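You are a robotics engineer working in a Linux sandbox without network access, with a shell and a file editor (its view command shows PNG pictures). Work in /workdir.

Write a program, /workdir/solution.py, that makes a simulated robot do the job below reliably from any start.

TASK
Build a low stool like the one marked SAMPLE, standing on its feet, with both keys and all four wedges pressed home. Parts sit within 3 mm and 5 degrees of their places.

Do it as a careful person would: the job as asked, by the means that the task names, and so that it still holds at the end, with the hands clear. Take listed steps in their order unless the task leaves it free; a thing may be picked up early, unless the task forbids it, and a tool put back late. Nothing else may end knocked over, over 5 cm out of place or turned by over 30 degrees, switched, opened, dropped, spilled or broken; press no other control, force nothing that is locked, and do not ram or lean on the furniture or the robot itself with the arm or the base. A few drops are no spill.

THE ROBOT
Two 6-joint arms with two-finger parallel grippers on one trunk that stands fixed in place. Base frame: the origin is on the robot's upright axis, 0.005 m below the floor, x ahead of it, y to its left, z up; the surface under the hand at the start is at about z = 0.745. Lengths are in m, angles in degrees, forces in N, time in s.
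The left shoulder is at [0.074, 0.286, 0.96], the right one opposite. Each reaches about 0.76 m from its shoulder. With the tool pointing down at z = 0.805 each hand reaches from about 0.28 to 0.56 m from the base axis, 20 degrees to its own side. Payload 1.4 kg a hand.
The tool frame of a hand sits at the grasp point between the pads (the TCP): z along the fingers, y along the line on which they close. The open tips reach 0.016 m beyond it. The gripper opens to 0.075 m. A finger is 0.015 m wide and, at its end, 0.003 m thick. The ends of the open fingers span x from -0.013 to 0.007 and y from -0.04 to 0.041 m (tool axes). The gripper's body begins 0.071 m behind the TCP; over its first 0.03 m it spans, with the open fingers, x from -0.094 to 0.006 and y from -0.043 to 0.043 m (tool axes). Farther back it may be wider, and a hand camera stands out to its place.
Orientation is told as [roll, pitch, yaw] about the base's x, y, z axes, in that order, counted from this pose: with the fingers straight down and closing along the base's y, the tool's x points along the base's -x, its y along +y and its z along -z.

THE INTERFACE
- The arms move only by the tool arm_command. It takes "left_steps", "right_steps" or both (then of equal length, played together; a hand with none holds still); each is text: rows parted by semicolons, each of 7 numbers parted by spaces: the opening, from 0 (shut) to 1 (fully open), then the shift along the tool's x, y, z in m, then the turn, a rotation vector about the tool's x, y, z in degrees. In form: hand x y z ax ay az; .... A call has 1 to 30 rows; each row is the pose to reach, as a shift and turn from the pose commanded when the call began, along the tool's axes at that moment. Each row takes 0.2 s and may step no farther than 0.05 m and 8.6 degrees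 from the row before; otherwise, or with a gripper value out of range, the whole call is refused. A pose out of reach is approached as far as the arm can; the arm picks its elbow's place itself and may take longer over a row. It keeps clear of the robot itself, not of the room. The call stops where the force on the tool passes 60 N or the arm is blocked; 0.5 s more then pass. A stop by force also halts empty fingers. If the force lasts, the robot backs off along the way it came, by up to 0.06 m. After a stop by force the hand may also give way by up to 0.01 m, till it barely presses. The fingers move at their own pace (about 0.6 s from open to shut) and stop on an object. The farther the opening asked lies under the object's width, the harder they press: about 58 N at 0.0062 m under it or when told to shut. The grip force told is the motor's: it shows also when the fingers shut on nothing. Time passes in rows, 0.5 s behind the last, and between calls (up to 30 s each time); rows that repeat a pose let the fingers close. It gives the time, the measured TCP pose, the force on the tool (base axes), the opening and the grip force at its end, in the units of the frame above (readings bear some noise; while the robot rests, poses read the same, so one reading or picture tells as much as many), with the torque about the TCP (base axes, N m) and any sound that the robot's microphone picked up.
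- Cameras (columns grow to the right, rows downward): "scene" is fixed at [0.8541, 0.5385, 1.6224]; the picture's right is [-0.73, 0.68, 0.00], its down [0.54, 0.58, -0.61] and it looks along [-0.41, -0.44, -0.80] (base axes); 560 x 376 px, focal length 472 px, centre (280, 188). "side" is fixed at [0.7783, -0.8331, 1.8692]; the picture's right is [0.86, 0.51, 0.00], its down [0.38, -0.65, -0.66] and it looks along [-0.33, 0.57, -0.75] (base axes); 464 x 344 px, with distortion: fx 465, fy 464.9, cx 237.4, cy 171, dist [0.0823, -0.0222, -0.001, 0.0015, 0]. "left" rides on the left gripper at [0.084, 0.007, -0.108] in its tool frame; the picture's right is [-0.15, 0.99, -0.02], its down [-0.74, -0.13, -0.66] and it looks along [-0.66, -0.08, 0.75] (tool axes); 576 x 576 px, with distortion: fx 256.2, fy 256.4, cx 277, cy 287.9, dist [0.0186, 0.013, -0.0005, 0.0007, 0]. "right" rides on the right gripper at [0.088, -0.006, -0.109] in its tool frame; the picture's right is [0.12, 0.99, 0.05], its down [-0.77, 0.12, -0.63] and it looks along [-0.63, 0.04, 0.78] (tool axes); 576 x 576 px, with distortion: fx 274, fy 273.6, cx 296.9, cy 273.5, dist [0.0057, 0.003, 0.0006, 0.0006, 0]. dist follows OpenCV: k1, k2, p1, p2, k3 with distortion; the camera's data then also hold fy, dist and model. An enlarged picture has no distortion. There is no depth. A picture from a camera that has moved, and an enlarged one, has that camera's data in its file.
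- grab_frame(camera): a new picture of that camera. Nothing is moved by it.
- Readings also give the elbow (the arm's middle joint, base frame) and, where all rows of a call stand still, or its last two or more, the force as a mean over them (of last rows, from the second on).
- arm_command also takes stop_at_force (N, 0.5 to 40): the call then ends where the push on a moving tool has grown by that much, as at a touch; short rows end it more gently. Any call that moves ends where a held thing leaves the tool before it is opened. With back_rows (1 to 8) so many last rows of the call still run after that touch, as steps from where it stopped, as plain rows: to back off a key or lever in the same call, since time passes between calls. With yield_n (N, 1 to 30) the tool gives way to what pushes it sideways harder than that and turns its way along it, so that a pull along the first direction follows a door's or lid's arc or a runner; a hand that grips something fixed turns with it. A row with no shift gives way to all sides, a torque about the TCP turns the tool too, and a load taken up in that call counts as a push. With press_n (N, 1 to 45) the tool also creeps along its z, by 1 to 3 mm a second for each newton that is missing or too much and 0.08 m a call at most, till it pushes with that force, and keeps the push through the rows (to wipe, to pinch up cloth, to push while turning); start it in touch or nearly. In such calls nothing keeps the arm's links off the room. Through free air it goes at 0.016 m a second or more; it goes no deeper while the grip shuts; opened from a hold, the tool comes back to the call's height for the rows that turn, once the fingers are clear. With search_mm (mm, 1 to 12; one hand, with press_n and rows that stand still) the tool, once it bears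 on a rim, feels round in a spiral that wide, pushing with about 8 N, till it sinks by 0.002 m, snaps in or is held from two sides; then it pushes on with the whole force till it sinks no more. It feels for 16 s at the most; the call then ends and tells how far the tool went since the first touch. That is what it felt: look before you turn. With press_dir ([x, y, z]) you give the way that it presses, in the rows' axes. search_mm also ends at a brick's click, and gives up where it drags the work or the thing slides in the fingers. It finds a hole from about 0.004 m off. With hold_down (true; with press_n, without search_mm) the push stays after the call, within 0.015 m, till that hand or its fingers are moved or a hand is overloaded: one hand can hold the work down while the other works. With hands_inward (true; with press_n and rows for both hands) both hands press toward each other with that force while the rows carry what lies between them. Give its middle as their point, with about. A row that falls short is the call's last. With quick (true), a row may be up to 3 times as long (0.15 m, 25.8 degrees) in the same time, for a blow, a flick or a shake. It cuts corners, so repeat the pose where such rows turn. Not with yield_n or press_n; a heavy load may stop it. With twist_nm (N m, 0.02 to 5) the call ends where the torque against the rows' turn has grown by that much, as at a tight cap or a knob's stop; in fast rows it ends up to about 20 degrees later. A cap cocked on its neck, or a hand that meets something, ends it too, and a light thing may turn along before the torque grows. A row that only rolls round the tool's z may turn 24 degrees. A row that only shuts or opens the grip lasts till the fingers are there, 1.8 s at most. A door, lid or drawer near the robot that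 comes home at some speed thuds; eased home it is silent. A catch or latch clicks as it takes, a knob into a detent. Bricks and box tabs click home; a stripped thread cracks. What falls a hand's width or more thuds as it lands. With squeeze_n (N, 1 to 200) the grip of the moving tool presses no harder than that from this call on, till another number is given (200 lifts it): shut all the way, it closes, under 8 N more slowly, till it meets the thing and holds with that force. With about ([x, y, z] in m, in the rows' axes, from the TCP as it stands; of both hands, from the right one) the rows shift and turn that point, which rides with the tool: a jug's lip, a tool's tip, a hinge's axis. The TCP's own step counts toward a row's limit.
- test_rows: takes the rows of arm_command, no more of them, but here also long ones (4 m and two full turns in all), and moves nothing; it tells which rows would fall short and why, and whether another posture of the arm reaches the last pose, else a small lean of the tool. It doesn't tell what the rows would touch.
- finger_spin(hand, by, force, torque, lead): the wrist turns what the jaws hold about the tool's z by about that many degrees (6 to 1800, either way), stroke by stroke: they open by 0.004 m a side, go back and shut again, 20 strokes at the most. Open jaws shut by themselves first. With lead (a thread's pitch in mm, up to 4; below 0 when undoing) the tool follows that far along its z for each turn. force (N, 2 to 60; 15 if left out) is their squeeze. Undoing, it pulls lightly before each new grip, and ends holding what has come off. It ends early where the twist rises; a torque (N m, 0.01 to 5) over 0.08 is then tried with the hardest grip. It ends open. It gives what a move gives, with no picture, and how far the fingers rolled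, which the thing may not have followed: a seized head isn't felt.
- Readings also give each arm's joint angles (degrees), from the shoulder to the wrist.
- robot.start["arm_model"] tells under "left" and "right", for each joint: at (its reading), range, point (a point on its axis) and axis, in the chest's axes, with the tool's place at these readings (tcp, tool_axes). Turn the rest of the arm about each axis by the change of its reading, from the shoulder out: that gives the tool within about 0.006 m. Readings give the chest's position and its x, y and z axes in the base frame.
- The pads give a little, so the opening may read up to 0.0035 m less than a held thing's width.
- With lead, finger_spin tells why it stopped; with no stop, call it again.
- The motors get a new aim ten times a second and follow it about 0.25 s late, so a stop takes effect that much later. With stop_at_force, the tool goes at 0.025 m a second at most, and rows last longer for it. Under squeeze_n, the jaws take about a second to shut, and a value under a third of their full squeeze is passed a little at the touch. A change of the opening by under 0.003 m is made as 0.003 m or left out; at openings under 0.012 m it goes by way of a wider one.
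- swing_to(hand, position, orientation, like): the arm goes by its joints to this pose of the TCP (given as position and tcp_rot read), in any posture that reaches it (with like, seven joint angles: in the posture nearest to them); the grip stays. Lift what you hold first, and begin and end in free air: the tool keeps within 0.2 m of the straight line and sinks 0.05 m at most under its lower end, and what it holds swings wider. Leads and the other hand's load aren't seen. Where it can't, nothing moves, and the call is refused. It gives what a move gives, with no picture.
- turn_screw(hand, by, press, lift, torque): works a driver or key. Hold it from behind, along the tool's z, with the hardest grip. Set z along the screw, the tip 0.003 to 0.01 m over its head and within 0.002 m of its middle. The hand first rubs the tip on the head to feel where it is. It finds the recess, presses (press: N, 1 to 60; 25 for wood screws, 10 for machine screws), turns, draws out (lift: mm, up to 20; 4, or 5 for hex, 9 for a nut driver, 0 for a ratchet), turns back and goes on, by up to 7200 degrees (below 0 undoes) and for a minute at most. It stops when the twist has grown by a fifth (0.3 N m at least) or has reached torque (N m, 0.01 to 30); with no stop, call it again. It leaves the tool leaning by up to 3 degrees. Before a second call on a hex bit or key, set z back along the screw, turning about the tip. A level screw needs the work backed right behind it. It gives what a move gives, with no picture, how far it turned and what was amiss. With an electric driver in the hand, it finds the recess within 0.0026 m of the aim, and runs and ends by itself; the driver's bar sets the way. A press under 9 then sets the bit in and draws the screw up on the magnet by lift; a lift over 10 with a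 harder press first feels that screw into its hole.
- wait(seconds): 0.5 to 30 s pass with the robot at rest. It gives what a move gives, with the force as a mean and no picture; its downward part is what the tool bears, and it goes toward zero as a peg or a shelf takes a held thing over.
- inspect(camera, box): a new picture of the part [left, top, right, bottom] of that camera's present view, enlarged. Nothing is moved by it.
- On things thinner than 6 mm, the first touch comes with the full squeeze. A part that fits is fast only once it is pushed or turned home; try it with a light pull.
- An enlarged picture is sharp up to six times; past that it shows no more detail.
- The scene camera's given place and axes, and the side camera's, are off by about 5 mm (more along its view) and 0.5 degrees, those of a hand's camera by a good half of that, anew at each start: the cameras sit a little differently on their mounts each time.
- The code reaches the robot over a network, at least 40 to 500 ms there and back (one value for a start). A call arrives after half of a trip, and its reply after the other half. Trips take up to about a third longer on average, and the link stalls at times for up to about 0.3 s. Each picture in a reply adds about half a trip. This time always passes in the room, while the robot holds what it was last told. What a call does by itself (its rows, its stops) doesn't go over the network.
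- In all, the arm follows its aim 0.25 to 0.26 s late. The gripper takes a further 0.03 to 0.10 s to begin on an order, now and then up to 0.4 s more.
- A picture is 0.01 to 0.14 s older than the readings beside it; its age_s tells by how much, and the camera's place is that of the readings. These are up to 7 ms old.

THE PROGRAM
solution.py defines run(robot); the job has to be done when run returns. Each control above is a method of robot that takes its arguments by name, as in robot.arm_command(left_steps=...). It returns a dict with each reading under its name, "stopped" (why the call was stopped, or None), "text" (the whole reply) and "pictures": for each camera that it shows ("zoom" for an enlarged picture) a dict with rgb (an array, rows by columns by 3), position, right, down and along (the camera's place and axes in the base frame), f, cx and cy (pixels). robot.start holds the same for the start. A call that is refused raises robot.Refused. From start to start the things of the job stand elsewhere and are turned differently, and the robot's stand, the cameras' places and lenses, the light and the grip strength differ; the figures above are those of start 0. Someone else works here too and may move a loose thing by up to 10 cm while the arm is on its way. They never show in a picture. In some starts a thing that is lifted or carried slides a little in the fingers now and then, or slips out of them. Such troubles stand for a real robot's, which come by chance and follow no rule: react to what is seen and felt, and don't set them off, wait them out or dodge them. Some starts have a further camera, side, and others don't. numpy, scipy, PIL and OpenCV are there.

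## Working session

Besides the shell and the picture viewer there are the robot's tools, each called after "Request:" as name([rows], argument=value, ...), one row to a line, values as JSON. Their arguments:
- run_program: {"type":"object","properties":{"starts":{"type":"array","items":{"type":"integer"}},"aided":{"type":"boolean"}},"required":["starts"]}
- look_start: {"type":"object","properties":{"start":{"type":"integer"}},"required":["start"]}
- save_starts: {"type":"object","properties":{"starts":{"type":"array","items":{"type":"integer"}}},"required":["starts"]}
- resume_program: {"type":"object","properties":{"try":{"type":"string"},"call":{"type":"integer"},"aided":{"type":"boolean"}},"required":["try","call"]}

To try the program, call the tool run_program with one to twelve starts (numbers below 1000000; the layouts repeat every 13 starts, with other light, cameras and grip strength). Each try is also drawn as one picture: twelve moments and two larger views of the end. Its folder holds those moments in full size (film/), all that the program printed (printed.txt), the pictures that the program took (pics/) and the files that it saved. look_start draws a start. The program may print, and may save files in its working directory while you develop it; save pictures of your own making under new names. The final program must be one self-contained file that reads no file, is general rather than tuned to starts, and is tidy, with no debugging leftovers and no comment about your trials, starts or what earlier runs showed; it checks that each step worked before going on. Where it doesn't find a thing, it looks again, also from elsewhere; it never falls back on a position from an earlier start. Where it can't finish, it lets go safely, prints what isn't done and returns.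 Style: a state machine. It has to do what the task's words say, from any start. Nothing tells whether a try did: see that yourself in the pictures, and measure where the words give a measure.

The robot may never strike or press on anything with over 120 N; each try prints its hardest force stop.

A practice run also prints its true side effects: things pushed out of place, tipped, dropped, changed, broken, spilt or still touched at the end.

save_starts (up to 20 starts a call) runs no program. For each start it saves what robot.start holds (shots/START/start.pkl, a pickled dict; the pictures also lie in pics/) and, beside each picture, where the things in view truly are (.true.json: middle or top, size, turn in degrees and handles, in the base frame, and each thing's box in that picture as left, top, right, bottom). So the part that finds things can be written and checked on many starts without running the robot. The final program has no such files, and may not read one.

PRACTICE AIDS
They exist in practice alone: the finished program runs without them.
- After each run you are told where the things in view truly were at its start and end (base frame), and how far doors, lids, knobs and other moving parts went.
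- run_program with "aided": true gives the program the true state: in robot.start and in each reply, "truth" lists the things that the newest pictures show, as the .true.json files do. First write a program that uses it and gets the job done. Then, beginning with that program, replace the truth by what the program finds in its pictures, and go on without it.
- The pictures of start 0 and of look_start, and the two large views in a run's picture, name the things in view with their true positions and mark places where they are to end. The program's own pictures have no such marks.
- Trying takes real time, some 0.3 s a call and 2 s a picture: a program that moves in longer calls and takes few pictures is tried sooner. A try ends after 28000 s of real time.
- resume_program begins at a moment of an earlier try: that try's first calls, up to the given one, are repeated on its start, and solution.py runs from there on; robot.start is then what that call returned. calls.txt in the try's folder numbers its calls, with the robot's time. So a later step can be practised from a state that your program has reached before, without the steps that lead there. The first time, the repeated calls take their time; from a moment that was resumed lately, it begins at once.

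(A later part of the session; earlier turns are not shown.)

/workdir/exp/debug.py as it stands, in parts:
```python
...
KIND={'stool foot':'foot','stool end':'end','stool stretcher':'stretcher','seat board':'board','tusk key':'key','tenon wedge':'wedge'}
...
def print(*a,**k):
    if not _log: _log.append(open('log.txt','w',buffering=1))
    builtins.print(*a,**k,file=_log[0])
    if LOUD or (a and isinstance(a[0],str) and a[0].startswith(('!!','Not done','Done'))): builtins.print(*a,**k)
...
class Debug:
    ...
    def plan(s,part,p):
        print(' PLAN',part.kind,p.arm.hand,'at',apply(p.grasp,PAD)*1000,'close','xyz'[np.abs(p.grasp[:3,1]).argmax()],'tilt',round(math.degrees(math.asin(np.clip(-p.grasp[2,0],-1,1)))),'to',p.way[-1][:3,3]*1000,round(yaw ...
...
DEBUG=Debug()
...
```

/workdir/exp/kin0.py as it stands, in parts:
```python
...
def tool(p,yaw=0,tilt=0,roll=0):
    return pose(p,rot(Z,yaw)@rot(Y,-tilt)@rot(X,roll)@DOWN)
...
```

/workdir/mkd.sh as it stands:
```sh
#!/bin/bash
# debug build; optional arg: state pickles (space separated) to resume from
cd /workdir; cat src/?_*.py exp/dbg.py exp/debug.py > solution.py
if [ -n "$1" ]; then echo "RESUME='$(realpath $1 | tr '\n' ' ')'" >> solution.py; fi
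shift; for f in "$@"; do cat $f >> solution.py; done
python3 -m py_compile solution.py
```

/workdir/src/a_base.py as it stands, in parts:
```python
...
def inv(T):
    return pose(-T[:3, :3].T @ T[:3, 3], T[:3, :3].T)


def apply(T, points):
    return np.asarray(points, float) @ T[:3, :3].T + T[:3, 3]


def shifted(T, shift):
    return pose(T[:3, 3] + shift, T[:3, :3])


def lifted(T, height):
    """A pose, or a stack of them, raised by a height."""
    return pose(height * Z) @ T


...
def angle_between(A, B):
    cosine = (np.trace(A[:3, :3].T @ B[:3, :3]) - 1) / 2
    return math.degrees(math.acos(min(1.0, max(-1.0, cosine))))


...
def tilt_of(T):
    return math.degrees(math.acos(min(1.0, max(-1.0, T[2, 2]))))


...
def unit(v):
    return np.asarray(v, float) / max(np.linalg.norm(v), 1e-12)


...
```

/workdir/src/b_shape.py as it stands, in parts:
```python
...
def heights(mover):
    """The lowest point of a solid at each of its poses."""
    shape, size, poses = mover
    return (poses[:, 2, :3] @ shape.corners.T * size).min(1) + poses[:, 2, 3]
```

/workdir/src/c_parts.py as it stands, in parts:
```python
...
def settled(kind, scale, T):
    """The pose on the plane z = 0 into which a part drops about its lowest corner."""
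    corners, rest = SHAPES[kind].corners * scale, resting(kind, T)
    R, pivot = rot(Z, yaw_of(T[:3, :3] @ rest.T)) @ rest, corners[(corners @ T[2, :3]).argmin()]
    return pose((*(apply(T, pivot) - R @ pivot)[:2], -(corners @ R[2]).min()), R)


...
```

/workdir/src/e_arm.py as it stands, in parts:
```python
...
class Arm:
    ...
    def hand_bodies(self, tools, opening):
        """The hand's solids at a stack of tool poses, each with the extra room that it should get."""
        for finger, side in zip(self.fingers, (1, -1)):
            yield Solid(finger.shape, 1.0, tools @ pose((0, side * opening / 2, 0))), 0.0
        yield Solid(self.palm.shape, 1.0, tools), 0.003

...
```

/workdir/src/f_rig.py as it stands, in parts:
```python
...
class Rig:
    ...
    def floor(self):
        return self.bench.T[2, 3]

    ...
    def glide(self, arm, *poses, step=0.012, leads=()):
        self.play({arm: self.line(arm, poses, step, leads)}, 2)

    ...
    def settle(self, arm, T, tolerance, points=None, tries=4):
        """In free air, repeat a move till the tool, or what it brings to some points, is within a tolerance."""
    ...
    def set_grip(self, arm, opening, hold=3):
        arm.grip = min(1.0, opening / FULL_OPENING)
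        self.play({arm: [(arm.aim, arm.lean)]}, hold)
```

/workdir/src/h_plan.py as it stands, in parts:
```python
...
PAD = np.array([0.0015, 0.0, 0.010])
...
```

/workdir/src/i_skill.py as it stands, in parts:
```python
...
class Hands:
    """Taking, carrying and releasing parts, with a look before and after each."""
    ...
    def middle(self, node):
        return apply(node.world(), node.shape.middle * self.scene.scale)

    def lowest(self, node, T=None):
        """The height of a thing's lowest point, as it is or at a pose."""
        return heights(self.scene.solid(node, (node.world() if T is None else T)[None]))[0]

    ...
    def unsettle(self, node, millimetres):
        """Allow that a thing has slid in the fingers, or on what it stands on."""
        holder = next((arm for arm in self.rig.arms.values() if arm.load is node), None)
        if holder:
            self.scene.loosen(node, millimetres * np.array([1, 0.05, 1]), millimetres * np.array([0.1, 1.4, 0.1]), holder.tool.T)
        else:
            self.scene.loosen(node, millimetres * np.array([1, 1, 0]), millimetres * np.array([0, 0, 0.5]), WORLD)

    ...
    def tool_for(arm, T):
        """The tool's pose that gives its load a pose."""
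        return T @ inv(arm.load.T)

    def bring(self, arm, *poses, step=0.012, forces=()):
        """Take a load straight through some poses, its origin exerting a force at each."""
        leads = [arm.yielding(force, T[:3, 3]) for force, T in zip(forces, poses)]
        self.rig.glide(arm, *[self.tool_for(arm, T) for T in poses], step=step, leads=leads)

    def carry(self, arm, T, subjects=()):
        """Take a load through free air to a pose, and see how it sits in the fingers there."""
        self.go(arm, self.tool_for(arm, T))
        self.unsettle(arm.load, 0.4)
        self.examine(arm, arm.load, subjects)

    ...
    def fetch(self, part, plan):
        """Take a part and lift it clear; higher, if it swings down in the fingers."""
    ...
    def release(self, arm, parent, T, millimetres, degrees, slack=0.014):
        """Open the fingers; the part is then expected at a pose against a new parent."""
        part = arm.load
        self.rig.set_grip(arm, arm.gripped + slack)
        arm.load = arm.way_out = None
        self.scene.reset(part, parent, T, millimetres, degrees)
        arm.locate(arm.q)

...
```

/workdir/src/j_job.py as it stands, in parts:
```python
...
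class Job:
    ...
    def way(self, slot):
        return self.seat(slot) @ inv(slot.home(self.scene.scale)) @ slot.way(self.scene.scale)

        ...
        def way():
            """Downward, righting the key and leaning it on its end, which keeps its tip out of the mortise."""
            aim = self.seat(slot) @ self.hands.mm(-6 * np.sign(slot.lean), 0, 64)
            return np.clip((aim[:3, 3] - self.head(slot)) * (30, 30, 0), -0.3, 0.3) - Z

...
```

```bash
cd /workdir && cat src/f_rig.py; sed -n 95,261p src/e_arm.py
```

```text
# ----------------------------------------------------------------------------
# The robot as a whole: looking, and moving without touching what it shouldn't
# ----------------------------------------------------------------------------


TOUCH = 10.0  # an upward force beyond what the joints' friction makes up
MOST_LEAD = 15.0  # degrees by which a command may lead a joint before the wrist gives out


class Setback(Exception):
    """A step didn't go as planned, perhaps because some thing isn't where it was; the job takes stock and tries again."""

    def __init__(self, text, thing=None):
        super().__init__(text)
        self.thing = thing


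class NoWay(Setback):
    """An arm can't get to a pose without touching something, and hasn't moved."""


def straight(arm, A, B, step):
    """Joint angles along the straight way from one tool pose to another, or None if it leaves the reach."""
    count = int(max(distance(A, B), angle_between(A, B) * 0.004) / step) + 1
    poses = np.array([blend(A, B, t) for t in np.arange(1, count + 1) / count])
    return inverse(arm.hand, poses) if arm.leeway(poses).min() > -3 else None


def between(start, goal, step=0.015):
    """Evenly spaced joint angles from start to goal."""
    span = np.abs(goal - start) @ np.radians([0.55, 0.5, 0.4, 0.3, 0.25, 0.15])
    return np.linspace(start, goal, int(span / step) + 2)[1:]


def displaced(arm, q, shift):
    """Joint angles that shift the tool, leaning it outward if its reach calls for that."""
    frames = joint_frames(arm.hand, q)
    axis = np.cross(unit((frames[-1, :3, 3] - frames[0, :3, 3]) * (1, 1, 0)), Z)
    for tilt in (0, 15, 30, 45):
        moved = pose(frames[-1, :3, 3] + shift, rot(axis, tilt) @ frames[-1, :3, :3])
        if arm.leeway(moved) > 2:
            return inverse(arm.hand, moved)
    return q


class Rig:
    def __init__(self, robot):
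        self.robot = robot
        self.scene = Scene(0.96, 0.03)
        self.bench = self.scene.add(Node("bench", None, pose((0, 0, 0.74))), (0.001, 0.001, 10), 0.001)
        self.arms = {hand: Arm(robot, self.scene, hand) for hand in HANDS}
        self.cameras = {hand: arm.camera for hand, arm in self.arms.items()}
        for name, data in robot.start["pictures"].items():
            if name not in HANDS:
                self.cameras[name] = self.scene.add(Node(name, None, camera_pose(data)), (5, 5, 8), 0.5)
        self.fixed_cameras = [name for name in self.cameras if name not in HANDS]
        self.trunk = Solid(trunk_shape(), 1.0, np.eye(4))
        self.random = np.random.default_rng(1)
        self.heard = ""

    def free_arms(self):
        return [arm for arm in self.arms.values() if arm.load is None]

    # -- looking -------------------------------------------------------------

    def picture(self, name, point=None, span=0.1):
        """A view from a camera; with a point, enlarged to show a span around it."""
        if point is None:
            data = self.robot.grab_frame(camera=name)["pictures"][name]
        else:
            lens = self.robot.start["pictures"][name]
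            size = np.array(lens["rgb"].shape[1::-1])
            x, y, depth = apply(inv(self.cameras[name].world()), point)
            depth = max(depth, 0.03)
            half = size / 2 * np.clip(span * lens["f"] / depth / size.min(), 1 / 6, 0.95)
            middle = np.clip((lens["cx"] + lens["f"] * x / depth, lens["cy"] + lens["f"] * y / depth), half, size - half)
            corners = [int(v) for v in (*(middle - half), *(middle + half))]
            data = self.robot.inspect(camera=name, box=corners)["pictures"]["zoom"]
        if name in self.arms:
            self.arms[name].sense_picture(data)
        return View(data, self.cameras[name])

    def sees(self, name, point, span):
        """Whether a camera has a view of what lies round a point, with no arm in the way."""
        view = View(self.robot.start["pictures"][name], self.cameras[name])
        around = point + span / 5 * np.vstack([np.eye(3), -np.eye(3)])
        local = apply(inv(view.camera.world()), around)
        pixels = view.project(local)
        return np.sum(view.inside(pixels, 5) & (local[:, 2] > 0.03) & (self.scene.cast(view, pixels)[0] > local[:, 2] - span / 2)) >= 2

    def vantages(self, point, span, count):
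        """Free hands with poses above all things, from which they see round a point in directions far apart."""
        things, around = self.things(), point + span / 5 * np.vstack([np.eye(3), -np.eye(3)[:2], np.zeros(3)])
        options = []
        for arm in self.free_arms():
            draws = self.random.uniform((-0.3, -0.3, -180, -20), (0.3, 0.3, 180, 70), (1500, 4))
            tools = np.array([tool_pose((*point[:2] + (x, y), self.floor() + 0.22), yaw, tilt) for x, y, yaw, tilt in draws])
            for T in tools[arm.leeway(tools) > 8]:
                camera = T @ arm.camera.T
                sight = point - camera[:3, 3]
                if unit(sight) @ camera[:3, 2] > 0.8 and self.room(arm, [inverse(arm.hand, T)], FULL_OPENING, things)[0] > 0.015:
                    own = [Solid(shape, size, poses[0]) for (shape, size, poses), _ in arm.hand_bodies(T[None], FULL_OPENING)]
                    depths = np.min([shape.cast(apply(inv(U), camera[:3, 3]) / size, (around - camera[:3, 3]) @ U[:3, :3] / size)[0]
                                     for shape, size, U in things + own], axis=0)
                    options.append((np.mean(depths > 0.95) - np.linalg.norm(sight), arm, T, unit(sight)))
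        chosen = []
        while options and len(chosen) < count:
            chosen.append(max(options, key=lambda option: option[0] + min([np.linalg.norm(option[3] - other[3]) for other in chosen] + [0.8])))
        return [(arm, T) for _, arm, T, _ in chosen]

    def fit(self, views, suspects=(), loosen=None):
        """Fit the scene to some views; a suspect is taken to have moved only if that clearly suits them better."""
        scene = self.scene
        before, prior = scene.snapshot(), scene.cov.copy()
        held = {arm.load: arm.load.T for arm in self.arms.values() if arm.load in suspects}

        def shoved(node):
            scene.restore(before)
            scene.cov = prior.copy()
            loosen(node)

        def slid_down(node):
            scene.reset(node, node.parent, held[node], (1, 0.4, 1), (0.3, 1.2, 0.3), node.parent.T)
            scene.loosen(node, (0, 0, 4), 0, WORLD)
            return scene.seek(views, node)

        def swivelled(node):
            loosen(node)
            return scene.seek(views, node)

        report = scene.fit(views)
        for node, suppose in [*itertools.product(suspects, [shoved]), *itertools.product(held, [slid_down, swivelled])]:
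            share, weight = report.get(node, (1, 0))
            if share < 0.93:
                after, cov = scene.snapshot(), scene.cov.copy()
                step = suppose(node)
                wider = scene.cov.copy()
                other = scene.fit(views, step)
                if DEBUG: DEBUG.moved(self,node,report,other,after,suppose.__name__)
                if other.get(node, (0, 0))[0] > share + 0.04 + 1.5 / weight:
                    report, prior = other, wider
                else:
                    scene.restore(after)
                    scene.cov = cov
        for arm in self.arms.values():
            arm.locate(arm.q)
        return report

    # -- room ----------------------------------------------------------------

    def floor(self):
        return self.bench.T[2, 3]

    def things(self, without=()):
        """The solids of all things that no hand carries, but for some."""
        away = set(without) | {arm.tool for arm in self.arms.values()}
        return [self.scene.solid(node) for node in self.scene.nodes
                if node.shape is not None and node.stuff != "robot" and away.isdisjoint(node.chain())]

    def carried(self, arm):
        """The solids that ride with a hand, in its tool's axes."""
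        return [self.scene.solid(node, inv(arm.tool.T) @ node.world()) for node in self.scene.nodes
                if node.tracked and arm.tool in node.chain()]

    def partner(self, arm):
        """The solids of the other arm and of what it carries."""
        other = self.arms["left" if arm.hand == "right" else "right"]
        loads = [Solid(shape, size, other.tool.T @ T) for shape, size, T in self.carried(other)]
        return other.solids(other.joints(), other.width) + loads

    def busy(self):
        """The solids of an arm that holds something while the other is free."""
        return self.partner(*self.free_arms()) if len(self.free_arms()) == 1 else []

    def room(self, arm, path, opening, obstacles, carried=(), limit=0.02):
        """The gap between an arm and the obstacles, the bench and the trunk at each of some joint angles."""
        result = np.full(len(path), limit)
        for body, extra in arm.bodies(path, opening, carried):
            others = obstacles if body.shape is arm.links[0].shape else obstacles + [self.trunk]
            gaps = np.minimum(clearances(body, others, limit + extra), heights(body) - self.floor())
            result = np.minimum(result, gaps - extra)
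        return result

    def route(self, arm, goal):
        """Joint angles that lead an arm freely to a goal, or None."""
        hand, start = arm.hand, arm.joints()
        obstacles, carried = self.things() + self.partner(arm), self.carried(arm)
        opening = arm.gripped if arm.load else max(arm.width, arm.grip * FULL_OPENING)
        ends = [forward(hand, q) for q in (start, goal)]
        at_ends = self.room(arm, [start, goal], opening, obstacles, carried, 0.03)
        if at_ends[1] < -0.003:
            return None

        def is_free(a, b, margin):
            path = between(a, b)
            for part in (path[2::5], path):
                tools = [forward(hand, q) for q in part]
                need = np.min([[gap - 0.002 + 0.15 * distance(T, end) for T in tools] for gap, end in zip(at_ends, ends)], axis=0)
                if len(part) and np.any(self.room(arm, part, opening, obstacles, carried, margin) < np.minimum(need, margin) - 1e-6):
                    return False
            return True

        for margin in (0.025, 0.012):
            for level in min(T[2, 3] for T in ends) + np.array([0, 0.04, 0.08, 0.12, 0.17, 0.22, 0.28]):
                stops = [displaced(arm, q, (level - T[2, 3]) * Z) for q, T in zip((start, goal), ends) if level > T[2, 3]]
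                legs = sorted(itertools.pairwise([start, *stops, goal]), key=lambda leg: -np.abs(leg[1] - leg[0]).sum())
                if all(is_free(a, b, margin) for a, b in legs):
                    return stops + [goal]
            shifts = self.random.normal((0, 0, 0.07), (0.06, 0.06, 0.05), (24, 3))
            exits = [[far for far in (displaced(arm, q, shift) for shift in shifts) if is_free(q, far, margin)] or [q]
                     for q in (start, goal)]
            for attempt in range(50):
                first, last = (self.random.choice(options) for options in exits)
                middle = (first + last) / 2 + (attempt > 20) * self.random.normal((0, -20, 5, 0, 0, 0), (15, 15, 20, 20, 10, 30))
                if leeway(middle) > 8 and is_free(first, middle, margin) and is_free(middle, last, margin):
                    return [first, middle, last, goal]
        return None

    # -- moving --------------------------------------------------------------

    def sense(self, reply):
        self.heard += str(reply.get("heard", ""))
        for arm in self.arms.values():
            arm.sense(reply)

    def play(self, plans, hold=0, **options):
        """Send each arm's rows, then hold the last ones; a stop on the way is a setback."""
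        count = max(map(len, plans.values())) + hold
        for first in range(0, count, 30):
            span = range(first, min(first + 30, count))
            parts = {arm: [rows[min(i, len(rows) - 1)] for i in span] for arm, rows in plans.items()}
            reply = self.robot.arm_command(**{arm.hand + "_steps": arm.text(rows) for arm, rows in parts.items()}, **options)
            self.sense(reply)
            for arm, rows in parts.items():
                arm.aim, arm.lean = (arm.q, 0 * arm.lean) if reply["stopped"] else rows[-1]
            if reply["stopped"]:
                raise Setback(reply["stopped"])

    def travel(self, arm, T):
        """Take a tool through free air to a pose."""
        goal, arm.way_out = inverse(arm.hand, T), None
        stops = self.route(arm, goal) if arm.leeway(T) > -1 else None
        if stops is None:
            raise NoWay("no free way for the %s arm" % arm.hand)
        self.play({arm: arm.rows([q for stop in stops for q in (stop, stop)])}, 2)
        arm.trim(0.8)

    def line(self, arm, poses, step, leads=()):
        """Rows that take a tool straight through some poses."""
        legs = [straight(arm, A, B, step) for A, B in zip([arm.tool.T, *poses], poses)]
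        if any(leg is None for leg in legs):
            raise Setback("a pose is beyond the %s arm's reach" % arm.hand)
        leads = itertools.pairwise([arm.lead, *(leads or np.zeros((len(legs), 6)))])
        return arm.rows(np.vstack(legs), np.vstack([np.linspace(*pair, len(leg) + 1)[1:] for pair, leg in zip(leads, legs)]))

    def glide(self, arm, *poses, step=0.012, leads=()):
        self.play({arm: self.line(arm, poses, step, leads)}, 2)

    def glide_both(self, goals, step):
        """Move both tools straight to their poses, each with a lead, arriving together."""
        plans = {arm: self.line(arm, [T], step, [lead]) for arm, (T, lead) in goals.items()}
        count = max(map(len, plans.values()))
        self.play({arm: [rows[i * len(rows) // count] for i in range(count)] for arm, rows in plans.items()}, 2)

    def settle(self, arm, T, tolerance, points=None, tries=4):
        """In free air, repeat a move till the tool, or what it brings to some points, is within a tolerance."""
        points = np.atleast_2d(T[:3, 3] if points is None else points)
        for attempt in range(tries):
            if arm.force[2] > TOUCH:
                raise Setback("the %s hand bears on something" % arm.hand)
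            arm.trim(1 / (attempt + 1.6))
            miss = np.linalg.norm(apply(arm.tool.T @ inv(T), points) - points, axis=1).max()
            if miss < tolerance and angle_between(arm.tool.T, T) < 0.8:
                return
            self.glide(arm, T)

    def sink(self, arm, point, level, limit, way=-Z):
        """Bear down step by step, to a height of the tool or up to a force; return the height asked for and the force."""
        start, idle = arm.tool.T, arm.force[2]
        asked, force, rise = start[2, 3], 0.0, 0.0
        for _ in range(40):
            left = arm.tool.T[2, 3] + force / FLEX - level
            if force > limit or left < 0.0005:
                break
            asked -= np.clip(0.3 * left, 0.001, 0.004)
            T, lead = arm.bearing(lifted(start, asked - start[2, 3]), (force + 0.7 * max(rise, 0)) * way, point)
            self.glide(arm, T, step=0.002, leads=[lead])
            rise = max(arm.force[2] - idle, 0.0) - force
            force += rise
            if DEBUG: print('      sink left %.1f force %s'%(1000*(arm.tool.T[2, 3]+force/FLEX-level),arm.force),'side',(arm.tool.T-start)[:2,3]*1000)
        return asked, force

    def press(self, arm, point, forces=(15, 25, 33, 40, 46, 52)):
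        """Push straight down with one force after the other till something has snapped home; tell whether it has."""
        start = arm.tool.T
        for force in forces:
            lead = arm.yielding(-force * Z, point)
            if "snap" in self.heard or arm.force[2] > max(forces) or np.abs(lead).max() > MOST_LEAD:
                break
            self.glide(arm, lifted(start, arm.tool.T[2, 3] - start[2, 3]), step=0.002, leads=[lead])
            if DEBUG: print('      press %d force %s'%(force,arm.force),'moved',(arm.tool.T-start)[:3,3]*1000,'lead',lead)
        return "snap" in self.heard

    def relax(self, *arms):
        """Take the load off some tools without moving them."""
        for rebound in (0.35, 0.0):
            self.play({arm: [(aim, 0 * arm.lean) for aim in np.linspace(arm.aim, arm.q + rebound * (arm.q - arm.aim), 5)[1:]]
                       for arm in arms}, 2)
        for arm in arms:
            arm.lead = np.zeros(6)

    def set_grip(self, arm, opening, hold=3):
        arm.grip = min(1.0, opening / FULL_OPENING)
        self.play({arm: [(arm.aim, arm.lean)]}, hold)
def tool_pose(p, yaw=0.0, tilt=0.0, roll=0.0):
    """Fingers down, turned by yaw, then leaning forward by tilt and sideways by roll."""
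    return pose(p, rot(Z, yaw) @ rot(Y, -tilt) @ rot(X, roll) @ DOWN)


class Arm:
    """One arm: where it truly is, learnt from its camera, and commands that allow for its friction."""

    def __init__(self, robot, scene, hand):
        self.scene, self.hand, self.side = scene, hand, 1 if hand == "left" else -1
        self.shoulder = JOINT_PLACES[0] * (1, -self.side, 1)
        self.errors = scene.reserve(np.radians([0.5, 0.35, 0.4, 2.5, 1.7, 2.5]))
        self.wander = scene.reserve(np.radians(WANDER[0]))
        self.skew = scene.reserve(scene.spread((2, 2, 1.5), (0.15, 0.35, 0.15)))
        scene.values[[self.skew[4], self.errors[1]]] = np.radians([-0.9, 0.35])
        # The joints may be off by degrees, yet in mid-reach the fingertips are off by millimetres only.
        usual = tool_pose((0.42, 0.3 * self.side, 0.85))
        scene.tie(self.skew[:3], self.errors, -jacobian(hand, joint_frames(hand, inverse(hand, usual)), usual[:3, 3])[:3])
        self.tool = scene.add(Node(hand + " tool", None, np.eye(4)))
        self.tool.slot = np.r_[self.errors, self.wander, self.skew]
        self.mount = inv(self.read_pose(robot.start)) @ camera_pose(robot.start["pictures"][hand])
        self.camera = scene.add(Node(hand, self.tool, self.mount), 3.0, 0.35)
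        self.palm = scene.add(Node(hand + " palm", self.tool, np.eye(4), palm_shape(self.mount), "robot"))
        self.fingers = [scene.add(Node(hand + " finger", self.tool, np.eye(4), finger_shape(side), "robot"))
                        for side in (1, -1)]
        self.links = [scene.add(Node(hand + " link", None, np.eye(4), shape, "robot")) for shape in link_shapes()]
        self.q = np.delete(np.array(robot.start[hand + "_joint angles"], float), 2)
        self.lean, self.lead = np.zeros(6), np.zeros(6)
        self.aim = self.q.copy()
        self.grip, self.width, self.force = 1.0, FULL_OPENING, np.zeros(3)
        self.load, self.gripped, self.fumbles = None, 0.0, 0
        self.source = self.way_out = None
        self.sense(robot.start)

    def read_pose(self, reply):
        turn = Rotation.from_euler("xyz", reply[self.hand + "_tcp_rot"], degrees=True).as_matrix()
        return pose(reply[self.hand + "_position"], turn @ DOWN)

    def sense(self, reply):
        self.width = reply[self.hand + "_width"]
        self.force = np.array(reply.get(self.hand + "_mean force", reply[self.hand + "_ft_force"]), float)
        q = inverse(self.hand, self.read_pose(reply))
        listed = np.delete(np.array(reply[self.hand + "_joint angles"], float), 2)
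        self.locate(q if np.abs(q - listed).max() < 0.5 else listed)

    def sense_picture(self, data):
        """A hand's picture carries a newer reading of that hand."""
        q = inverse(self.hand, camera_pose(data) @ inv(self.mount))
        if np.abs(q - self.q).max() < 3:
            self.locate(q)

    def locate(self, q):
        """Pose the arm's nodes from read joint angles; what has moved is known less well."""
        scene = self.scene
        keep = np.exp(-np.abs(q - self.q) / 3.0 - 0.02)
        scene.values = scene.values.copy()
        scene.values[self.wander] *= keep
        scene.cov[self.wander, :] *= keep[:, None]
        scene.cov[:, self.wander] *= keep
        scene.cov[self.wander, self.wander] += (1 - keep ** 2) * np.radians(WANDER[int(self.load is not None)]) ** 2
        self.q = q
        frames = joint_frames(self.hand, self.joints())
        T = self.tool.T = frames[-1]
        local = np.kron(np.eye(2), T[:3, :3].T) @ jacobian(self.hand, frames, T[:3, 3])
        nudged = self.skewing(joint_frames(self.hand, q), 1e-5 * np.eye(7, 6))
        self.tool.basis = np.hstack([local, local, local @ np.radians(nudged[:6] - nudged[6]).T / 1e-5])
        for link, frame in zip(self.links, frames[1:4]):
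            link.T = frame
        gap = self.width if self.load is None else self.gripped
        for finger, side in zip(self.fingers, (1, -1)):
            finger.T = pose((0, side * gap / 2, 0))

    def skewing(self, frames, nudges=0.0):
        """The angles by which the joints are off through the shift and turn of the whole workspace."""
        point, twist = frames[-1, :3, 3], np.eye(6)
        twist[:3, 3:] = np.cross(np.eye(3), point - self.shoulder).T
        effect = np.linalg.lstsq(jacobian(self.hand, frames, point), twist, rcond=None)[0]
        return bounded(np.degrees((self.scene.values[self.skew] + nudges) @ effect.T))

    def error(self, q):
        """True joint angles less read ones, at some read ones."""
        values, frames = self.scene.values, joint_frames(self.hand, q)
        steady = np.degrees(values[self.errors] + values[self.wander]) - BACKLASH * self.lean
        return steady + sag(self.hand, frames) + self.skewing(frames)

    def joints(self):
        return self.q + self.error(self.q)

    def reading(self, true):
        """What the motors would read at some true joint angles."""
        q = true
        for _ in range(12):
            miss = true - q - self.error(q)
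            q = q + 0.85 * miss
            if np.abs(miss).max() < 0.01:
                break
        return q

    def leeway(self, T):
        """Roughly how many degrees the motors stay within their limits at a tool pose or a stack of them."""
        shift, turn = 0.1 * self.scene.values[self.skew].reshape(2, 3)
        true = inverse(self.hand, T)
        nudged = inverse(self.hand, pose(self.shoulder + shift, turned(turn)) @ pose(-self.shoulder) @ T)
        read = true - bounded(10 * (nudged - true)) - np.degrees(self.scene.values[self.errors])
        return np.fmin(leeway(read), (true[..., 2] - 22) / 2)

    def strain(self, T, least=2.5):
        """A cost for tool poses that grows toward the arm's limits and is infinite within some degrees of them."""
        room = self.leeway(T)
        return np.where(room > least, 30 / np.maximum(room + 1, 1) ** 1.5, np.inf)

    def trim(self, gain=1.0):
        """At rest in free air: correct the reckoned command by the reading."""
        self.aim = self.aim + gain * (self.q + FRICTION * self.lean - self.aim)

    def yielding(self, force, point):
        """The angles by which the command must lead the joints for a point of the tool to push with a force."""
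        return np.degrees(jacobian(self.hand, joint_frames(self.hand, self.joints()), point)[:3].T @ force / STIFFNESS)

    def bearing(self, T, force, point):
        """The pose and lead with which a point of the tool yields to a force upward only, from a pose."""
        lead = self.yielding(force, point)
        return lifted(T, -jacobian(self.hand, joint_frames(self.hand, self.joints()), point)[2] @ np.radians(lead)), lead

    def hand_bodies(self, tools, opening):
        """The hand's solids at a stack of tool poses, each with the extra room that it should get."""
        for finger, side in zip(self.fingers, (1, -1)):
            yield Solid(finger.shape, 1.0, tools @ pose((0, side * opening / 2, 0))), 0.0
        yield Solid(self.palm.shape, 1.0, tools), 0.003

    def bodies(self, path, opening, carried=()):
        """The same for the whole arm and its load along a path of joint angles."""
        frames = np.array([joint_frames(self.hand, q) for q in path])
        yield from self.hand_bodies(frames[:, -1], opening)
        for shape, size, T in carried:
            yield Solid(shape, size, frames[:, -1] @ T), 0.0
        for index, link in enumerate(self.links):
            yield Solid(link.shape, 1.0, frames[:, index + 1]), 0.008

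    def solids(self, q, opening):
        return [Solid(shape, size, T[0]) for (shape, size, T), _ in self.bodies([q], opening)]

    def rows(self, path, leads=()):
        """Rows that take the true joints along a path, the command leading them by some angles."""
        last, at = self.aim, self.joints()
        rows = []
        for q, self.lead in itertools.zip_longest(path, leads, fillvalue=np.zeros(6)):
            self.lean = np.clip(self.lean + (q - at) / (0.25 * FRICTION), -1, 1)
            at = q
            aim = self.reading(q) + FRICTION * self.lean + self.lead
            aim = np.clip(aim, JOINT_LIMITS[:, 0] + 0.3, JOINT_LIMITS[:, 1] - 0.3)
            rows += [(step, self.lean) for step in self._steps(last, aim)]
            last = aim
        return rows

    def _steps(self, start, goal):
        """Joint angles from start to goal, close enough together for a row each."""
        for count in itertools.count(int(np.abs(goal - start).max() / 9.0) + 1):
            steps = np.linspace(start, goal, count + 1)
            tools = [forward(self.hand, q) for q in steps]
            if all(distance(A, B) < 0.045 and angle_between(A, B) < 7.8 for A, B in zip(tools, tools[1:])):
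                return steps[1:]

    def text(self, rows):
        origin = inv(forward(self.hand, self.aim))
        steps = [origin @ forward(self.hand, aim) for aim, _ in rows]
        return "; ".join(" ".join("%.6f" % v for v in (self.grip, *T[:3, 3], *np.degrees(rotvec(T)))) for T in steps)
```

```bash
cd /workdir && head -2 runs/060_start56/readings.txt | cut -c1-400; awk '$1>=252 && $1<=260' runs/060_start56/readings.txt | cut -c1-300; echo; awk '$1>=306 && $1<=313' runs/060_start56/readings.txt | cut -c1-300; echo;  awk '$1>=339 && $1<=348' runs/060_start56/readings.txt | cut -c1-300; echo;  awk '$1>=370 && $1<=378' runs/060_start56/readings.txt | cut -c1-300
```

```text
236 arm_command rows [('l', 3)] l p[402.9 267.5 858.8] F[1.2 0.1 5.3] w18.7 g53
237 arm_command rows [('l', 4)] l p[403.5 268.1 857.9] F[ 1.3 -0.1  1.5] w32.8 g0
252 arm_command rows [('r', 24)] r p[596.4  82.  807. ] F[-3.7 -4.4  1.1] w41.0 g53
254 arm_command rows [('r', 5)] r p[600.8  78.8 770.5] F[-4.1 -3.8  2.2] w41.0 g53
255 arm_command rows [('r', 3)] r p[598.1  82.1 771.6] F[ 3.7  3.  -3.5] w41.0 g53
256 arm_command rows [('r', 4)] r p[597.7  80.  765.8] F[-6.1 -5.   8.3] w41.0 g53
257 arm_command rows [('r', 4)] r p[599.6  79.  773.6] F[-5.4 -5.  10.2] w55.4 g0
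258 arm_command rows [('r', 13)] r p[573.1  75.1 776.8] F[5.2 3.  0.7] w55.8 g0
259 arm_command rows [('r', 6)] r p[537.5  97.3 791. ] F[ 3.4  3.8 -3.5] w56.2 g0

306 arm_command rows [('r', 21)] r p[628.8 119.1 802. ] F[-5.4 -3.7  1.7] w41.0 g54
308 arm_command rows [('r', 5)] r p[630.8 120.8 769.2] F[-5.5 -4.   2.4] w41.0 g53
309 arm_command rows [('r', 4)] r p[630.9 121.4 761.5] F[-3.2 -2.8  4.9] w41.0 g53
310 arm_command rows [('r', 4)] r p[632.4 123.8 768.9] F[-0.4 -0.8  5.8] w54.7 g0
311 arm_command rows [('r', 13)] r p[612.9 106.1 771.9] F[ 5.3  3.9 -0.7] w54.7 g0
312 arm_command rows [('r', 6)] r p[614.3  64.8 791.7] F[ 4.4  2.3 -3.6] w55.1 g0

339 arm_command rows [('l', 26)] l p[540.3 636.9 797.4] F[-0.7 -0.1  0.4] w41.0 g54
341 arm_command rows [('l', 5)] l p[542.9 632.2 764.8] F[-3.2 -4.   1.6] w41.0 g53
342 arm_command rows [('l', 3)] l p[540.9 637.7 767. ] F[-2.5 -3.7  0.6] w41.0 g53
343 arm_command rows [('l', 3)] l p[539.9 637.7 766.7] F[ 0.1 -0.6 -1.7] w41.0 g53
344 arm_command rows [('l', 5)] l p[540.5 633.1 757.2] F[-2.6 -0.1  5.1] w41.0 g53
345 arm_command rows [('l', 4)] l p[541.4 631.7 763.9] F[-4.  -2.2  8.9] w55.4 g0
346 arm_command rows [('l', 13)] l p[513.7 638.7 767.9] F[5.5 2.6 1.3] w55.8 g0
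347 arm_command rows [('l', 6)] l p[497.4 674.7 785.7] F[-1.2 -3.6  1.6] w56.2 g0

370 arm_command rows [('l', 28)] l p[645.5  18.5 788.8] F[-0.4  0.6  0.4] w41.0 g53
372 arm_command rows [('l', 5)] l p[652.8  20.9 760.9] F[-4.7  1.7  1.5] w41.0 g53
373 arm_command rows [('l', 3)] l p[651.8  18.8 760.2] F[-2.7  1.2  1.7] w41.0 g53
374 arm_command rows [('l', 5)] l p[652.9  18.2 752.2] F[-4.8  2.5  5.3] w41.0 g53
375 arm_command rows [('l', 4)] l p[654.6  16.4 757.4] F[-3.1  1.4  5. ] w54.7 g0
376 arm_command rows [('l', 13)] l p[633.3  33.5 758.7] F[ 4.3 -2.5 -2. ] w55.1 g0
377 arm_command rows [('l', 8)] l p[583.1  56.4 775.7] F[ 2.5 -1.2 -3.4] w55.1 g0
```

```bash
cd /workdir && cat exp/dbg.py exp/debug.py exp/stopframe.py; cat exp/inject.py
```

```text
def overlay(scene,view,k=1.5):
    im=cv2.resize(view.rgb,None,fx=k,fy=k,interpolation=cv2.INTER_CUBIC)
    im=(255*(im/255.)**0.8).astype(np.uint8)
    m=scene.marks(view,3.0)
    if len(m):
        o,s=scene.match(view,m,3.0)
        for p,a,b in zip(m.pixel,o,s):
            c=(0,255,0) if abs(a)<1.0 and b>0.2 else (0,120,255) if b<=0.2 else (255,0,255)
            x,y=np.round((p+0.5)*k-0.5).astype(int); im[y,x]=c; im[y,min(x+1,im.shape[1]-1)]=c
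    return im
def show(ims,out='m.png',cols=2):
    from PIL import Image
    w=max(i.shape[1] for i in ims);rows=[ims[i:i+cols] for i in range(0,len(ims),cols)]
    W=np.zeros((sum(max(i.shape[0] for i in r) for r in rows),w*min(cols,len(ims)),3),np.uint8);y=0
    for r in rows:
        for j,i in enumerate(r): W[y:y+i.shape[0],j*w:j*w+i.shape[1]]=i
        y+=max(i.shape[0] for i in r)
    Image.fromarray(W).save(out)
def rep(r): return ' '.join('%s:%.2f/%d'%(n.kind,a,b) for n,(a,b) in r.items())


import pickle,time,copy
np.set_printoptions(precision=1,suppress=True,linewidth=190)
KIND={'stool foot':'foot','stool end':'end','stool stretcher':'stretcher','seat board':'board','tusk key':'key','tenon wedge':'wedge'}
import builtins
_log=[]
def print(*a,**k):
    if not _log: _log.append(open('log.txt','w',buffering=1))
    builtins.print(*a,**k,file=_log[0])
    if LOUD or (a and isinstance(a[0],str) and a[0].startswith(('!!','Not done','Done'))): builtins.print(*a,**k)
LOUD=False
class Spy:
    def __init__(s,robot): s._r=robot; s.start=robot.start; s.Refused=robot.Refused; s.truth=robot.start.get('truth'); s.n=0; s.t=0
    def __getattr__(s,k):
        if k.startswith('__'): raise AttributeError(k)
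        def f(**kw):
            r=getattr(s._r,k)(**kw); s.n+=1
            if r.get('truth'): s.truth=r['truth']
            if 'left_position' in r:
                with open('readings.txt','a') as f: f.write('%d %s rows %s '%(s.n,k,[(h[0],kw[h+'_steps'].count(';')+1) for h in HANDS if h+'_steps' in kw])+' '.join('%s p%s F%s w%.1f g%.0f'%(h[0],np.array(r[h+'_position'])*1000,np.array(r.get(h+'_mean force',r[h+'_ft_force'])),r[h+'_width']*1000,r[h+'_grasp_force']) for h in HANDS if h+'_steps' in kw)+'\n')
            if 'heard' in r['text'] and 'heard' not in r: print('KEYS',list(r))
            for l in r['text'].split('\n'):
                if not l.startswith(('time','left_','right_','chest','left joints','right joints','truth')) and 'left_position' in r and l.strip(): print('   >> [%d]'%s.n,l[:200])
            return r
        return f
class Debug:
    n=0; t0=time.time()
    def __gt__(s,o): return False
    def looked(s,hands,views,report,subjects):
        sc=hands.scene; robot=hands.rig.robot; out=[]
        for n in subjects:
            t='%s %.2f/%d'%(n.kind,*report.get(n,(0,0)))
            if robot.truth and n.shape:
                c=apply(n.world(),n.shape.middle*sc.scale); ts=[x for x in robot.truth if KIND.get(x['name'])==n.kind]
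                if ts:
                    x=min(ts,key=lambda x:np.linalg.norm(x['centre']-c)); t+=' e%s z%s t%s'%((c-x['centre'])*1000,np.round(1000*(x['foot_top_z'][0]-s.z0),1),x.get('tilt'))
            out.append(t)
        print('  look %d [%d] %s'%(s.n,robot.n,''.join(v.camera.kind[:2].replace('le','L').replace('ri','R').replace('sc','c').replace('si','s') for v in views)),' | '.join(out),s.inno,'  low:',rep({n:v for n,v in report.items() if v[0]<0.55 and v[1]>5 and n not in subjects}))
        show([np.pad(o,((0,576-o.shape[0]),(0,576-o.shape[1]),(0,0))) for o in (overlay(sc,v,1)[:576,:576] for v in views)],'look%03d.jpg'%s.n,min(3,len(views))); s.n+=1
    def moved(s,rig,node,a,b,after,how):
        sa,w=a[node]; sb=b.get(node,(0,0))[0]
        if sb>sa+0.04+1.5/w:
            D=inv(after[0][rig.scene.nodes.index(node)])@node.T
            print('   MOVED',node.kind,'in',node.parent.kind,'%.2f->%.2f/%d'%(sa,sb,w),D[:3,3]*1000,np.degrees(rotvec(D)),how)
    def plan(s,part,p):
        print(' PLAN',part.kind,p.arm.hand,'at',apply(p.grasp,PAD)*1000,'close','xyz'[np.abs(p.grasp[:3,1]).argmax()],'tilt',round(math.degrees(math.asin(np.clip(-p.grasp[2,0],-1,1)))),'to',p.way[-1][:3,3]*1000,round(yaw_of(p.way[-1])))
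    def setback(s,job,e):
        import traceback
        print('!! [%d]'%job.rig.robot.n,str(e)[:90],[f.name for f in traceback.extract_tb(e.__traceback__)][1:4],[a.load.kind for a in job.rig.arms.values() if a.load])
    def final(s,job):
        for sl in job.slots: print('   final',sl.kind,job.offset(sl.part,job.home(sl))*1000,np.degrees(rotvec(inv(job.home(sl))@sl.part.world())),sl.pushes,sl.driven)
    def state(s,job,state):
        robot=job.rig.robot
        print('STATE',state.__name__,'call',robot.n,'real %.0f cpu %.0f'%(time.time()-s.t0,time.process_time()),'scale %.3f floor %.1f'%(job.scene.scale,job.rig.floor()*1000))
        if state.__name__ in ('next_step','recover','search'): dump(job,state.__name__,'state_%03d.pkl'%robot.n)
def dump(job,name,path):
    class P(pickle.Pickler):
        def persistent_id(s,o):
            if isinstance(o,Spy): return ('robot',)
            for k,v in SHAPES.items():
                if o is v: return ('shape',k)
            if isinstance(o,type) and globals().get(o.__name__) is o and o.__module__==Job.__module__: return ('class',o.__name__)
        def reducer_override(s,o):
            if type(o).__module__==Job.__module__ and not isinstance(o,type):
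                if isinstance(o,tuple): return type(o),tuple(o)
                return object.__new__,(type(o),),o.__dict__
            return NotImplemented
    r=job.rig.robot
    start={k:v for k,v in r.start.items()}
    with open(path,'wb') as f: P(f).dump((job,name,r.n,Debug.n if 0 else DEBUG.n,DEBUG.z0,start))
def load(path,robot):
    class U(pickle.Unpickler):
        def persistent_load(s,p): return robot if p[0]=='robot' else SHAPES[p[1]] if p[0]=='shape' else globals()[p[1]]
    job,name,robot.n,DEBUG.n,DEBUG.z0,robot.start=U(open(path,'rb')).load()
    for sl in job.slots:
        sl.__dict__.setdefault('limit',0.0)
    for p in job.parts:
        if p.parent is job.rig.bench and tilt_of(p.T)>45: p.T=plainest(p.kind,job.scene.scale,p.T)
    return job,getattr(job,name)
DEBUG=Debug()
_fit=Rig.fit
def fit(self,views,*a,**k):
    sc=self.scene; v0=sc.values.copy(); P=sc.cov.copy(); cams={n:self.cameras[n].world() for n in HANDS}
    r=_fit(self,views,*a,**k); DEBUG.inno=''
    for n,arm in self.arms.items():
        if any(v.camera is arm.camera for v in views):
            H=np.zeros((6,len(P))); H[:,arm.tool.slot]=arm.tool.basis
            d=H@(sc.values-v0); DEBUG.inno+=' %s:chi%.0f/%.1fmm'%(n[0],d@np.linalg.solve(H@P@H.T,d),1000*np.linalg.norm(d[:3]))
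    return r
Rig.fit=fit
RESUME=None
_run=run
def run(robot):
    robot=Spy(robot); DEBUG.z0=robot.truth[0]['foot_top_z'][0] if robot.truth else 0.74
    if robot.truth and not RESUME: DEBUG.z0=[t for t in robot.truth if t['name']=='seat board'][0]['foot_top_z'][0]; print('true floor',DEBUG.z0,'scale',[t for t in robot.truth if t['name']=='seat board'][0]['size'][0]/.28)
    try:
        if RESUME:
            now=dict(robot.start)
            def miss(p):
                job,_=load(p,robot); return sum(np.abs(a.q-np.delete(np.array(now[h+'_joint angles']),2)).sum() for h,a in job.rig.arms.items())
            job,state=load(min(RESUME.split(),key=miss),robot); job.run(state)
        else: _run(robot)
    except Exception as e:
        import traceback; print(traceback.format_exc())
        print('!! CRASH [%d]'%robot.n,repr(e),[f.name for f in traceback.extract_tb(e.__traceback__)][2:])


_close=Job.close_frame
def close_frame(self):
    print('!! reached close_frame [%d]'%self.rig.robot.n); return None
Job.close_frame=close_frame


import fcntl,inspect as _ins
def _pop():
    with open('/workdir/cases.txt','r+') as f:
        fcntl.flock(f,fcntl.LOCK_EX); L=f.read().split('\n'); f.seek(0); f.truncate(); f.write('\n'.join(L[1:])); return L[0]
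CASES=[]; JOB=[]
_play=Rig.play
def play(self,plans,hold=0,**o):
    job=JOB[0] if JOB else None
    if job and CASES and job.carrier() in plans and len(plans)==1:
        arm=job.carrier(); slot,where,frac=CASES[0]; names=[f.function for f in _ins.stack(0)]
        ns=job.next_slot()
        ok=job.slots.index(ns)==slot and ns.kind==arm.load.kind and {'lift':'fetch' in names and 'glide' in names,'travel':'carry' in names and 'travel' in names,'lineup':'line_up' in names,'stop':'bring' in names and 'line_up' not in names}[where]
        if ok:
            CASES.pop(0); rows=plans[arm]; _play(self,{arm:rows[:max(1,int(len(rows)*frac))]},0)
            print('!! INJECT',slot,arm.load.kind,where,frac,'height %.0f'%(1000*(heights(self.scene.solid(arm.load,arm.load.world()[None]))[0]-self.floor())),'[%d]'%self.robot.n)
            if where!='stop':
                arm.grip=(arm.gripped+0.004)/FULL_OPENING; _play(self,{arm:[(arm.aim,arm.lean)]},4)
                arm.grip=0; _play(self,{arm:[(arm.aim,arm.lean)]},4)
            arm.aim=arm.q
            raise Setback('injected')
    return _play(self,plans,hold,**o)
Rig.play=play
_next=Job.next_step
def next_step(self):
    if not JOB:
        JOB.append(self); line=_pop(); print('!! CASE',line)
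        for c in line.split(';'):
            a,b,f=c.split(); CASES.append((int(a),b,float(f)))
        JOB.append(CASES[-1][0])
    st=_next(self)
    if not CASES and st.__name__=='fetch_part' and self.slots.index(self.next_slot())>max(JOB[1],4*(JOB[1]>1)):
        print('!! recovered [%d]'%self.rig.robot.n); return None
    return st
Job.next_step=next_step
```

```bash
cd /workdir && cat > exp/tipspy.py <<'EOF'


def spy(self,arm,part,tag):
    robot=self.rig.robot; robot.grab_frame(camera='scene')
    x=min([x for x in robot.truth if KIND.get(x['name'])==part.kind],key=lambda x:np.linalg.norm(x['centre']-arm.tool.T[:3,3]))
    low=min(heights(b)[0] for b,_ in arm.hand_bodies(arm.tool.T[None],arm.width))
    d=unit(arm.tool.T[:3,2]*(1,1,0))
    print('!!  %-8s tilt %s low %.1f top %.1f along %.1f | tip along %.1f finger low %.1f pitch %.1f F %s w %.1f'%(tag,x.get('tilt'),1000*(x['foot_top_z'][0]-DEBUG.z0),1000*(x['foot_top_z'][1]-DEBUG.z0),1000*(np.array(x['centre'])-P0[0])@d,1000*(apply(arm.tool.T,(0,0,.016))-P0[0])@d,1000*(low-self.rig.floor()),tilt_of(arm.tool.T)-90,arm.force,arm.width*1000))
P0=[0]
def move(self, part, plan):
    rig, arm, T = self.rig, plan.arm, plan.way[-1]
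    self.fetch(part, plan)
    level = lifted(T, -self.lowest(part, T))
    rest = settled(part.kind, self.scene.scale, level)
    force = 4 if angle_between(rest, level) > 5 else 0
    self.carry(arm, lifted(rig.bench.T @ level, 0.04))
    self.bring(arm, lifted(rig.bench.T @ level, 0.006))
    rig.settle(arm, self.tool_for(arm, lifted(rig.bench.T @ level, 0.006)), 0.002, tries=3)
    P0[0]=self.middle(part)
    print('!! pad at',apply(inv(part.T),PAD)*1000)
    spy(self,arm,part,'above')
    self.bring(arm, lifted(rig.bench.T @ level, -0.002), step=0.004, forces=[-force * Z])
    spy(self,arm,part,'down')
    rig.set_grip(arm,arm.gripped+0.004)
    spy(self,arm,part,'open4')
    self.release(arm, rig.bench, rest, 0.01, 0.01)
    spy(self,arm,part,'open14')
    self.unsettle(part, 3 + force)
    if force:
        T0=arm.tool.T
        for d in (0.004,0.008,0.015,0.03):
            rig.glide(arm, shifted(T0, -d * unit(T0[:3, 2] * (1, 1, 0))), step=0.003, leads=[arm.lead])
            spy(self,arm,part,'slide%d'%(d*1000))
    raise SystemError('stop')
Hands.move=move
EOF
./mkd.sh "runs/059_start56/state_233.pkl runs/059_start56/state_323.pkl runs/059_start56/state_444.pkl runs/047_start37/state_153.pkl runs/046_start3/state_168.pkl" exp/tipspy.py
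```

```text
(no output)
```

Request:
resume_program(try="059_start56", call=233, aided=true)

```text
start 56: the program ran to its end; ended at 465 s after 58 calls; force stops 0; side effects: none; picture: runs/061_start56/film.png
truly, at the start (base frame, m): stool stretcher middle [0.63, 0.028, 0.763], turned -162.0 degrees; stool end middle [0.637, -0.086, 0.816], turned -77.0 degrees; stool foot middle [0.438, 0.346, 0.754], turned 0.0 degrees; seat board middle [0.516, 0.183, 0.751], turned 0.0 degrees; tusk key middle [0.516, -0.144, 0.777], turned -77.0 degrees; stool end middle [0.654, -0.16, 0.816], turned -77.0 degrees; stool foot middle [0.404, 0.596, 0.754], turned -36.0 degrees; seat board middle [0.438, 0.502, 0.751], turned 26.0 degrees; tusk key middle [0.528, -0.199, 0.777], turned -77.0 degrees; tenon wedge middle [0.455, -0.112, 0.767], turned -77.0 degrees; tenon wedge middle [0.465, -0.156, 0.767], turned -77.0 degrees; tenon wedge middle [0.475, -0.201, 0.767], turned -77.0 degrees; tenon wedge middle [0.485, -0.245, 0.767], turned -77.0 degrees
truly, at the end (base frame, m): stool stretcher middle [0.691, 0.053, 0.754], turned 146.0 degrees; stool end middle [0.402, 0.265, 0.818], turned -79.0 degrees; stool foot middle [0.443, 0.031, 0.754], turned 100.0 degrees; seat board middle [0.55, 0.316, 0.751], turned 98.0 degrees; tusk key middle [0.516, -0.144, 0.777], turned -77.0 degrees; stool end middle [0.654, -0.16, 0.816], turned -77.0 degrees; stool foot middle [0.402, 0.265, 0.754], turned -80.0 degrees; seat board middle [0.438, 0.502, 0.751], turned 26.0 degrees; tusk key middle [0.528, -0.199, 0.777], turned -77.0 degrees; tenon wedge middle [0.455, -0.112, 0.767], turned -77.0 degrees; tenon wedge middle [0.465, -0.156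, 0.767], turned -77.0 degrees; tenon wedge middle [0.475, -0.201, 0.767], turned -77.0 degrees; tenon wedge middle [0.485, -0.245, 0.767], turned -77.0 degrees; sample stool middle [0.863, 0.319, 0.825], turned -72.0 degrees
!! [249] stopped in row 6 (right hand): the held thing left the tool; the commanded pose is now the ['tip_part', 'move', 'fetch'] ['stretcher']
!! lost stretcher [254]
!! found stretcher moved 39 turned 176 up [  0. 100.   0.] low 0 [262]
!! pad at [45.8  4.5 20.6]
!!  above    tilt 161 low 5.0 top 54.0 along -0.1 | tip along -25.1 finger low 3.0 pitch 15.6 F [-4.2 -2.2  2.1] w 41.0
!!  down     tilt 162 low 2.0 top 51.0 along 1.7 | tip along -23.6 finger low -3.0 pitch 15.2 F [-6.8 -4.1  8.6] w 41.0
!!  open4    tilt 90 low 0.0 top 23.0 along 18.0 | tip along -22.7 finger low -2.8 pitch 14.2 F [-2.7 -1.6  6.3] w 45.7
!!  open14   tilt 90 low 0.0 top 23.0 along 18.0 | tip along -20.9 finger low -2.6 pitch 13.2 F [-2.5 -1.4  5.9] w 55.4
!!  slide4   tilt 90 low 0.0 top 23.0 along 18.0 | tip along -23.0 finger low -1.7 pitch 12.4 F [ 4.9  2.3 -1.1] w 55.4
!!  slide8   tilt 90 low 0.0 top 23.0 along 18.0 | tip along -26.6 finger low -1.8 pitch 12.0 F [ 4.6  2.5 -1.5] w 55.4
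!!  slide15  tilt 90 low 0.0 top 23.0 along 17.9 | tip along -33.6 finger low -1.9 pitch 11.9 F [ 4.7  2.4 -1.4] w 55.4
!!  slide30  tilt 90 low 0.0 top 23.0 along 17.9 | tip along -47.6 finger low -2.0 pitch 11.9 F [ 4.4  2.  -0.6] w 55.4
!! CRASH [291] SystemError('stop') ['tip_part', 'move']
```

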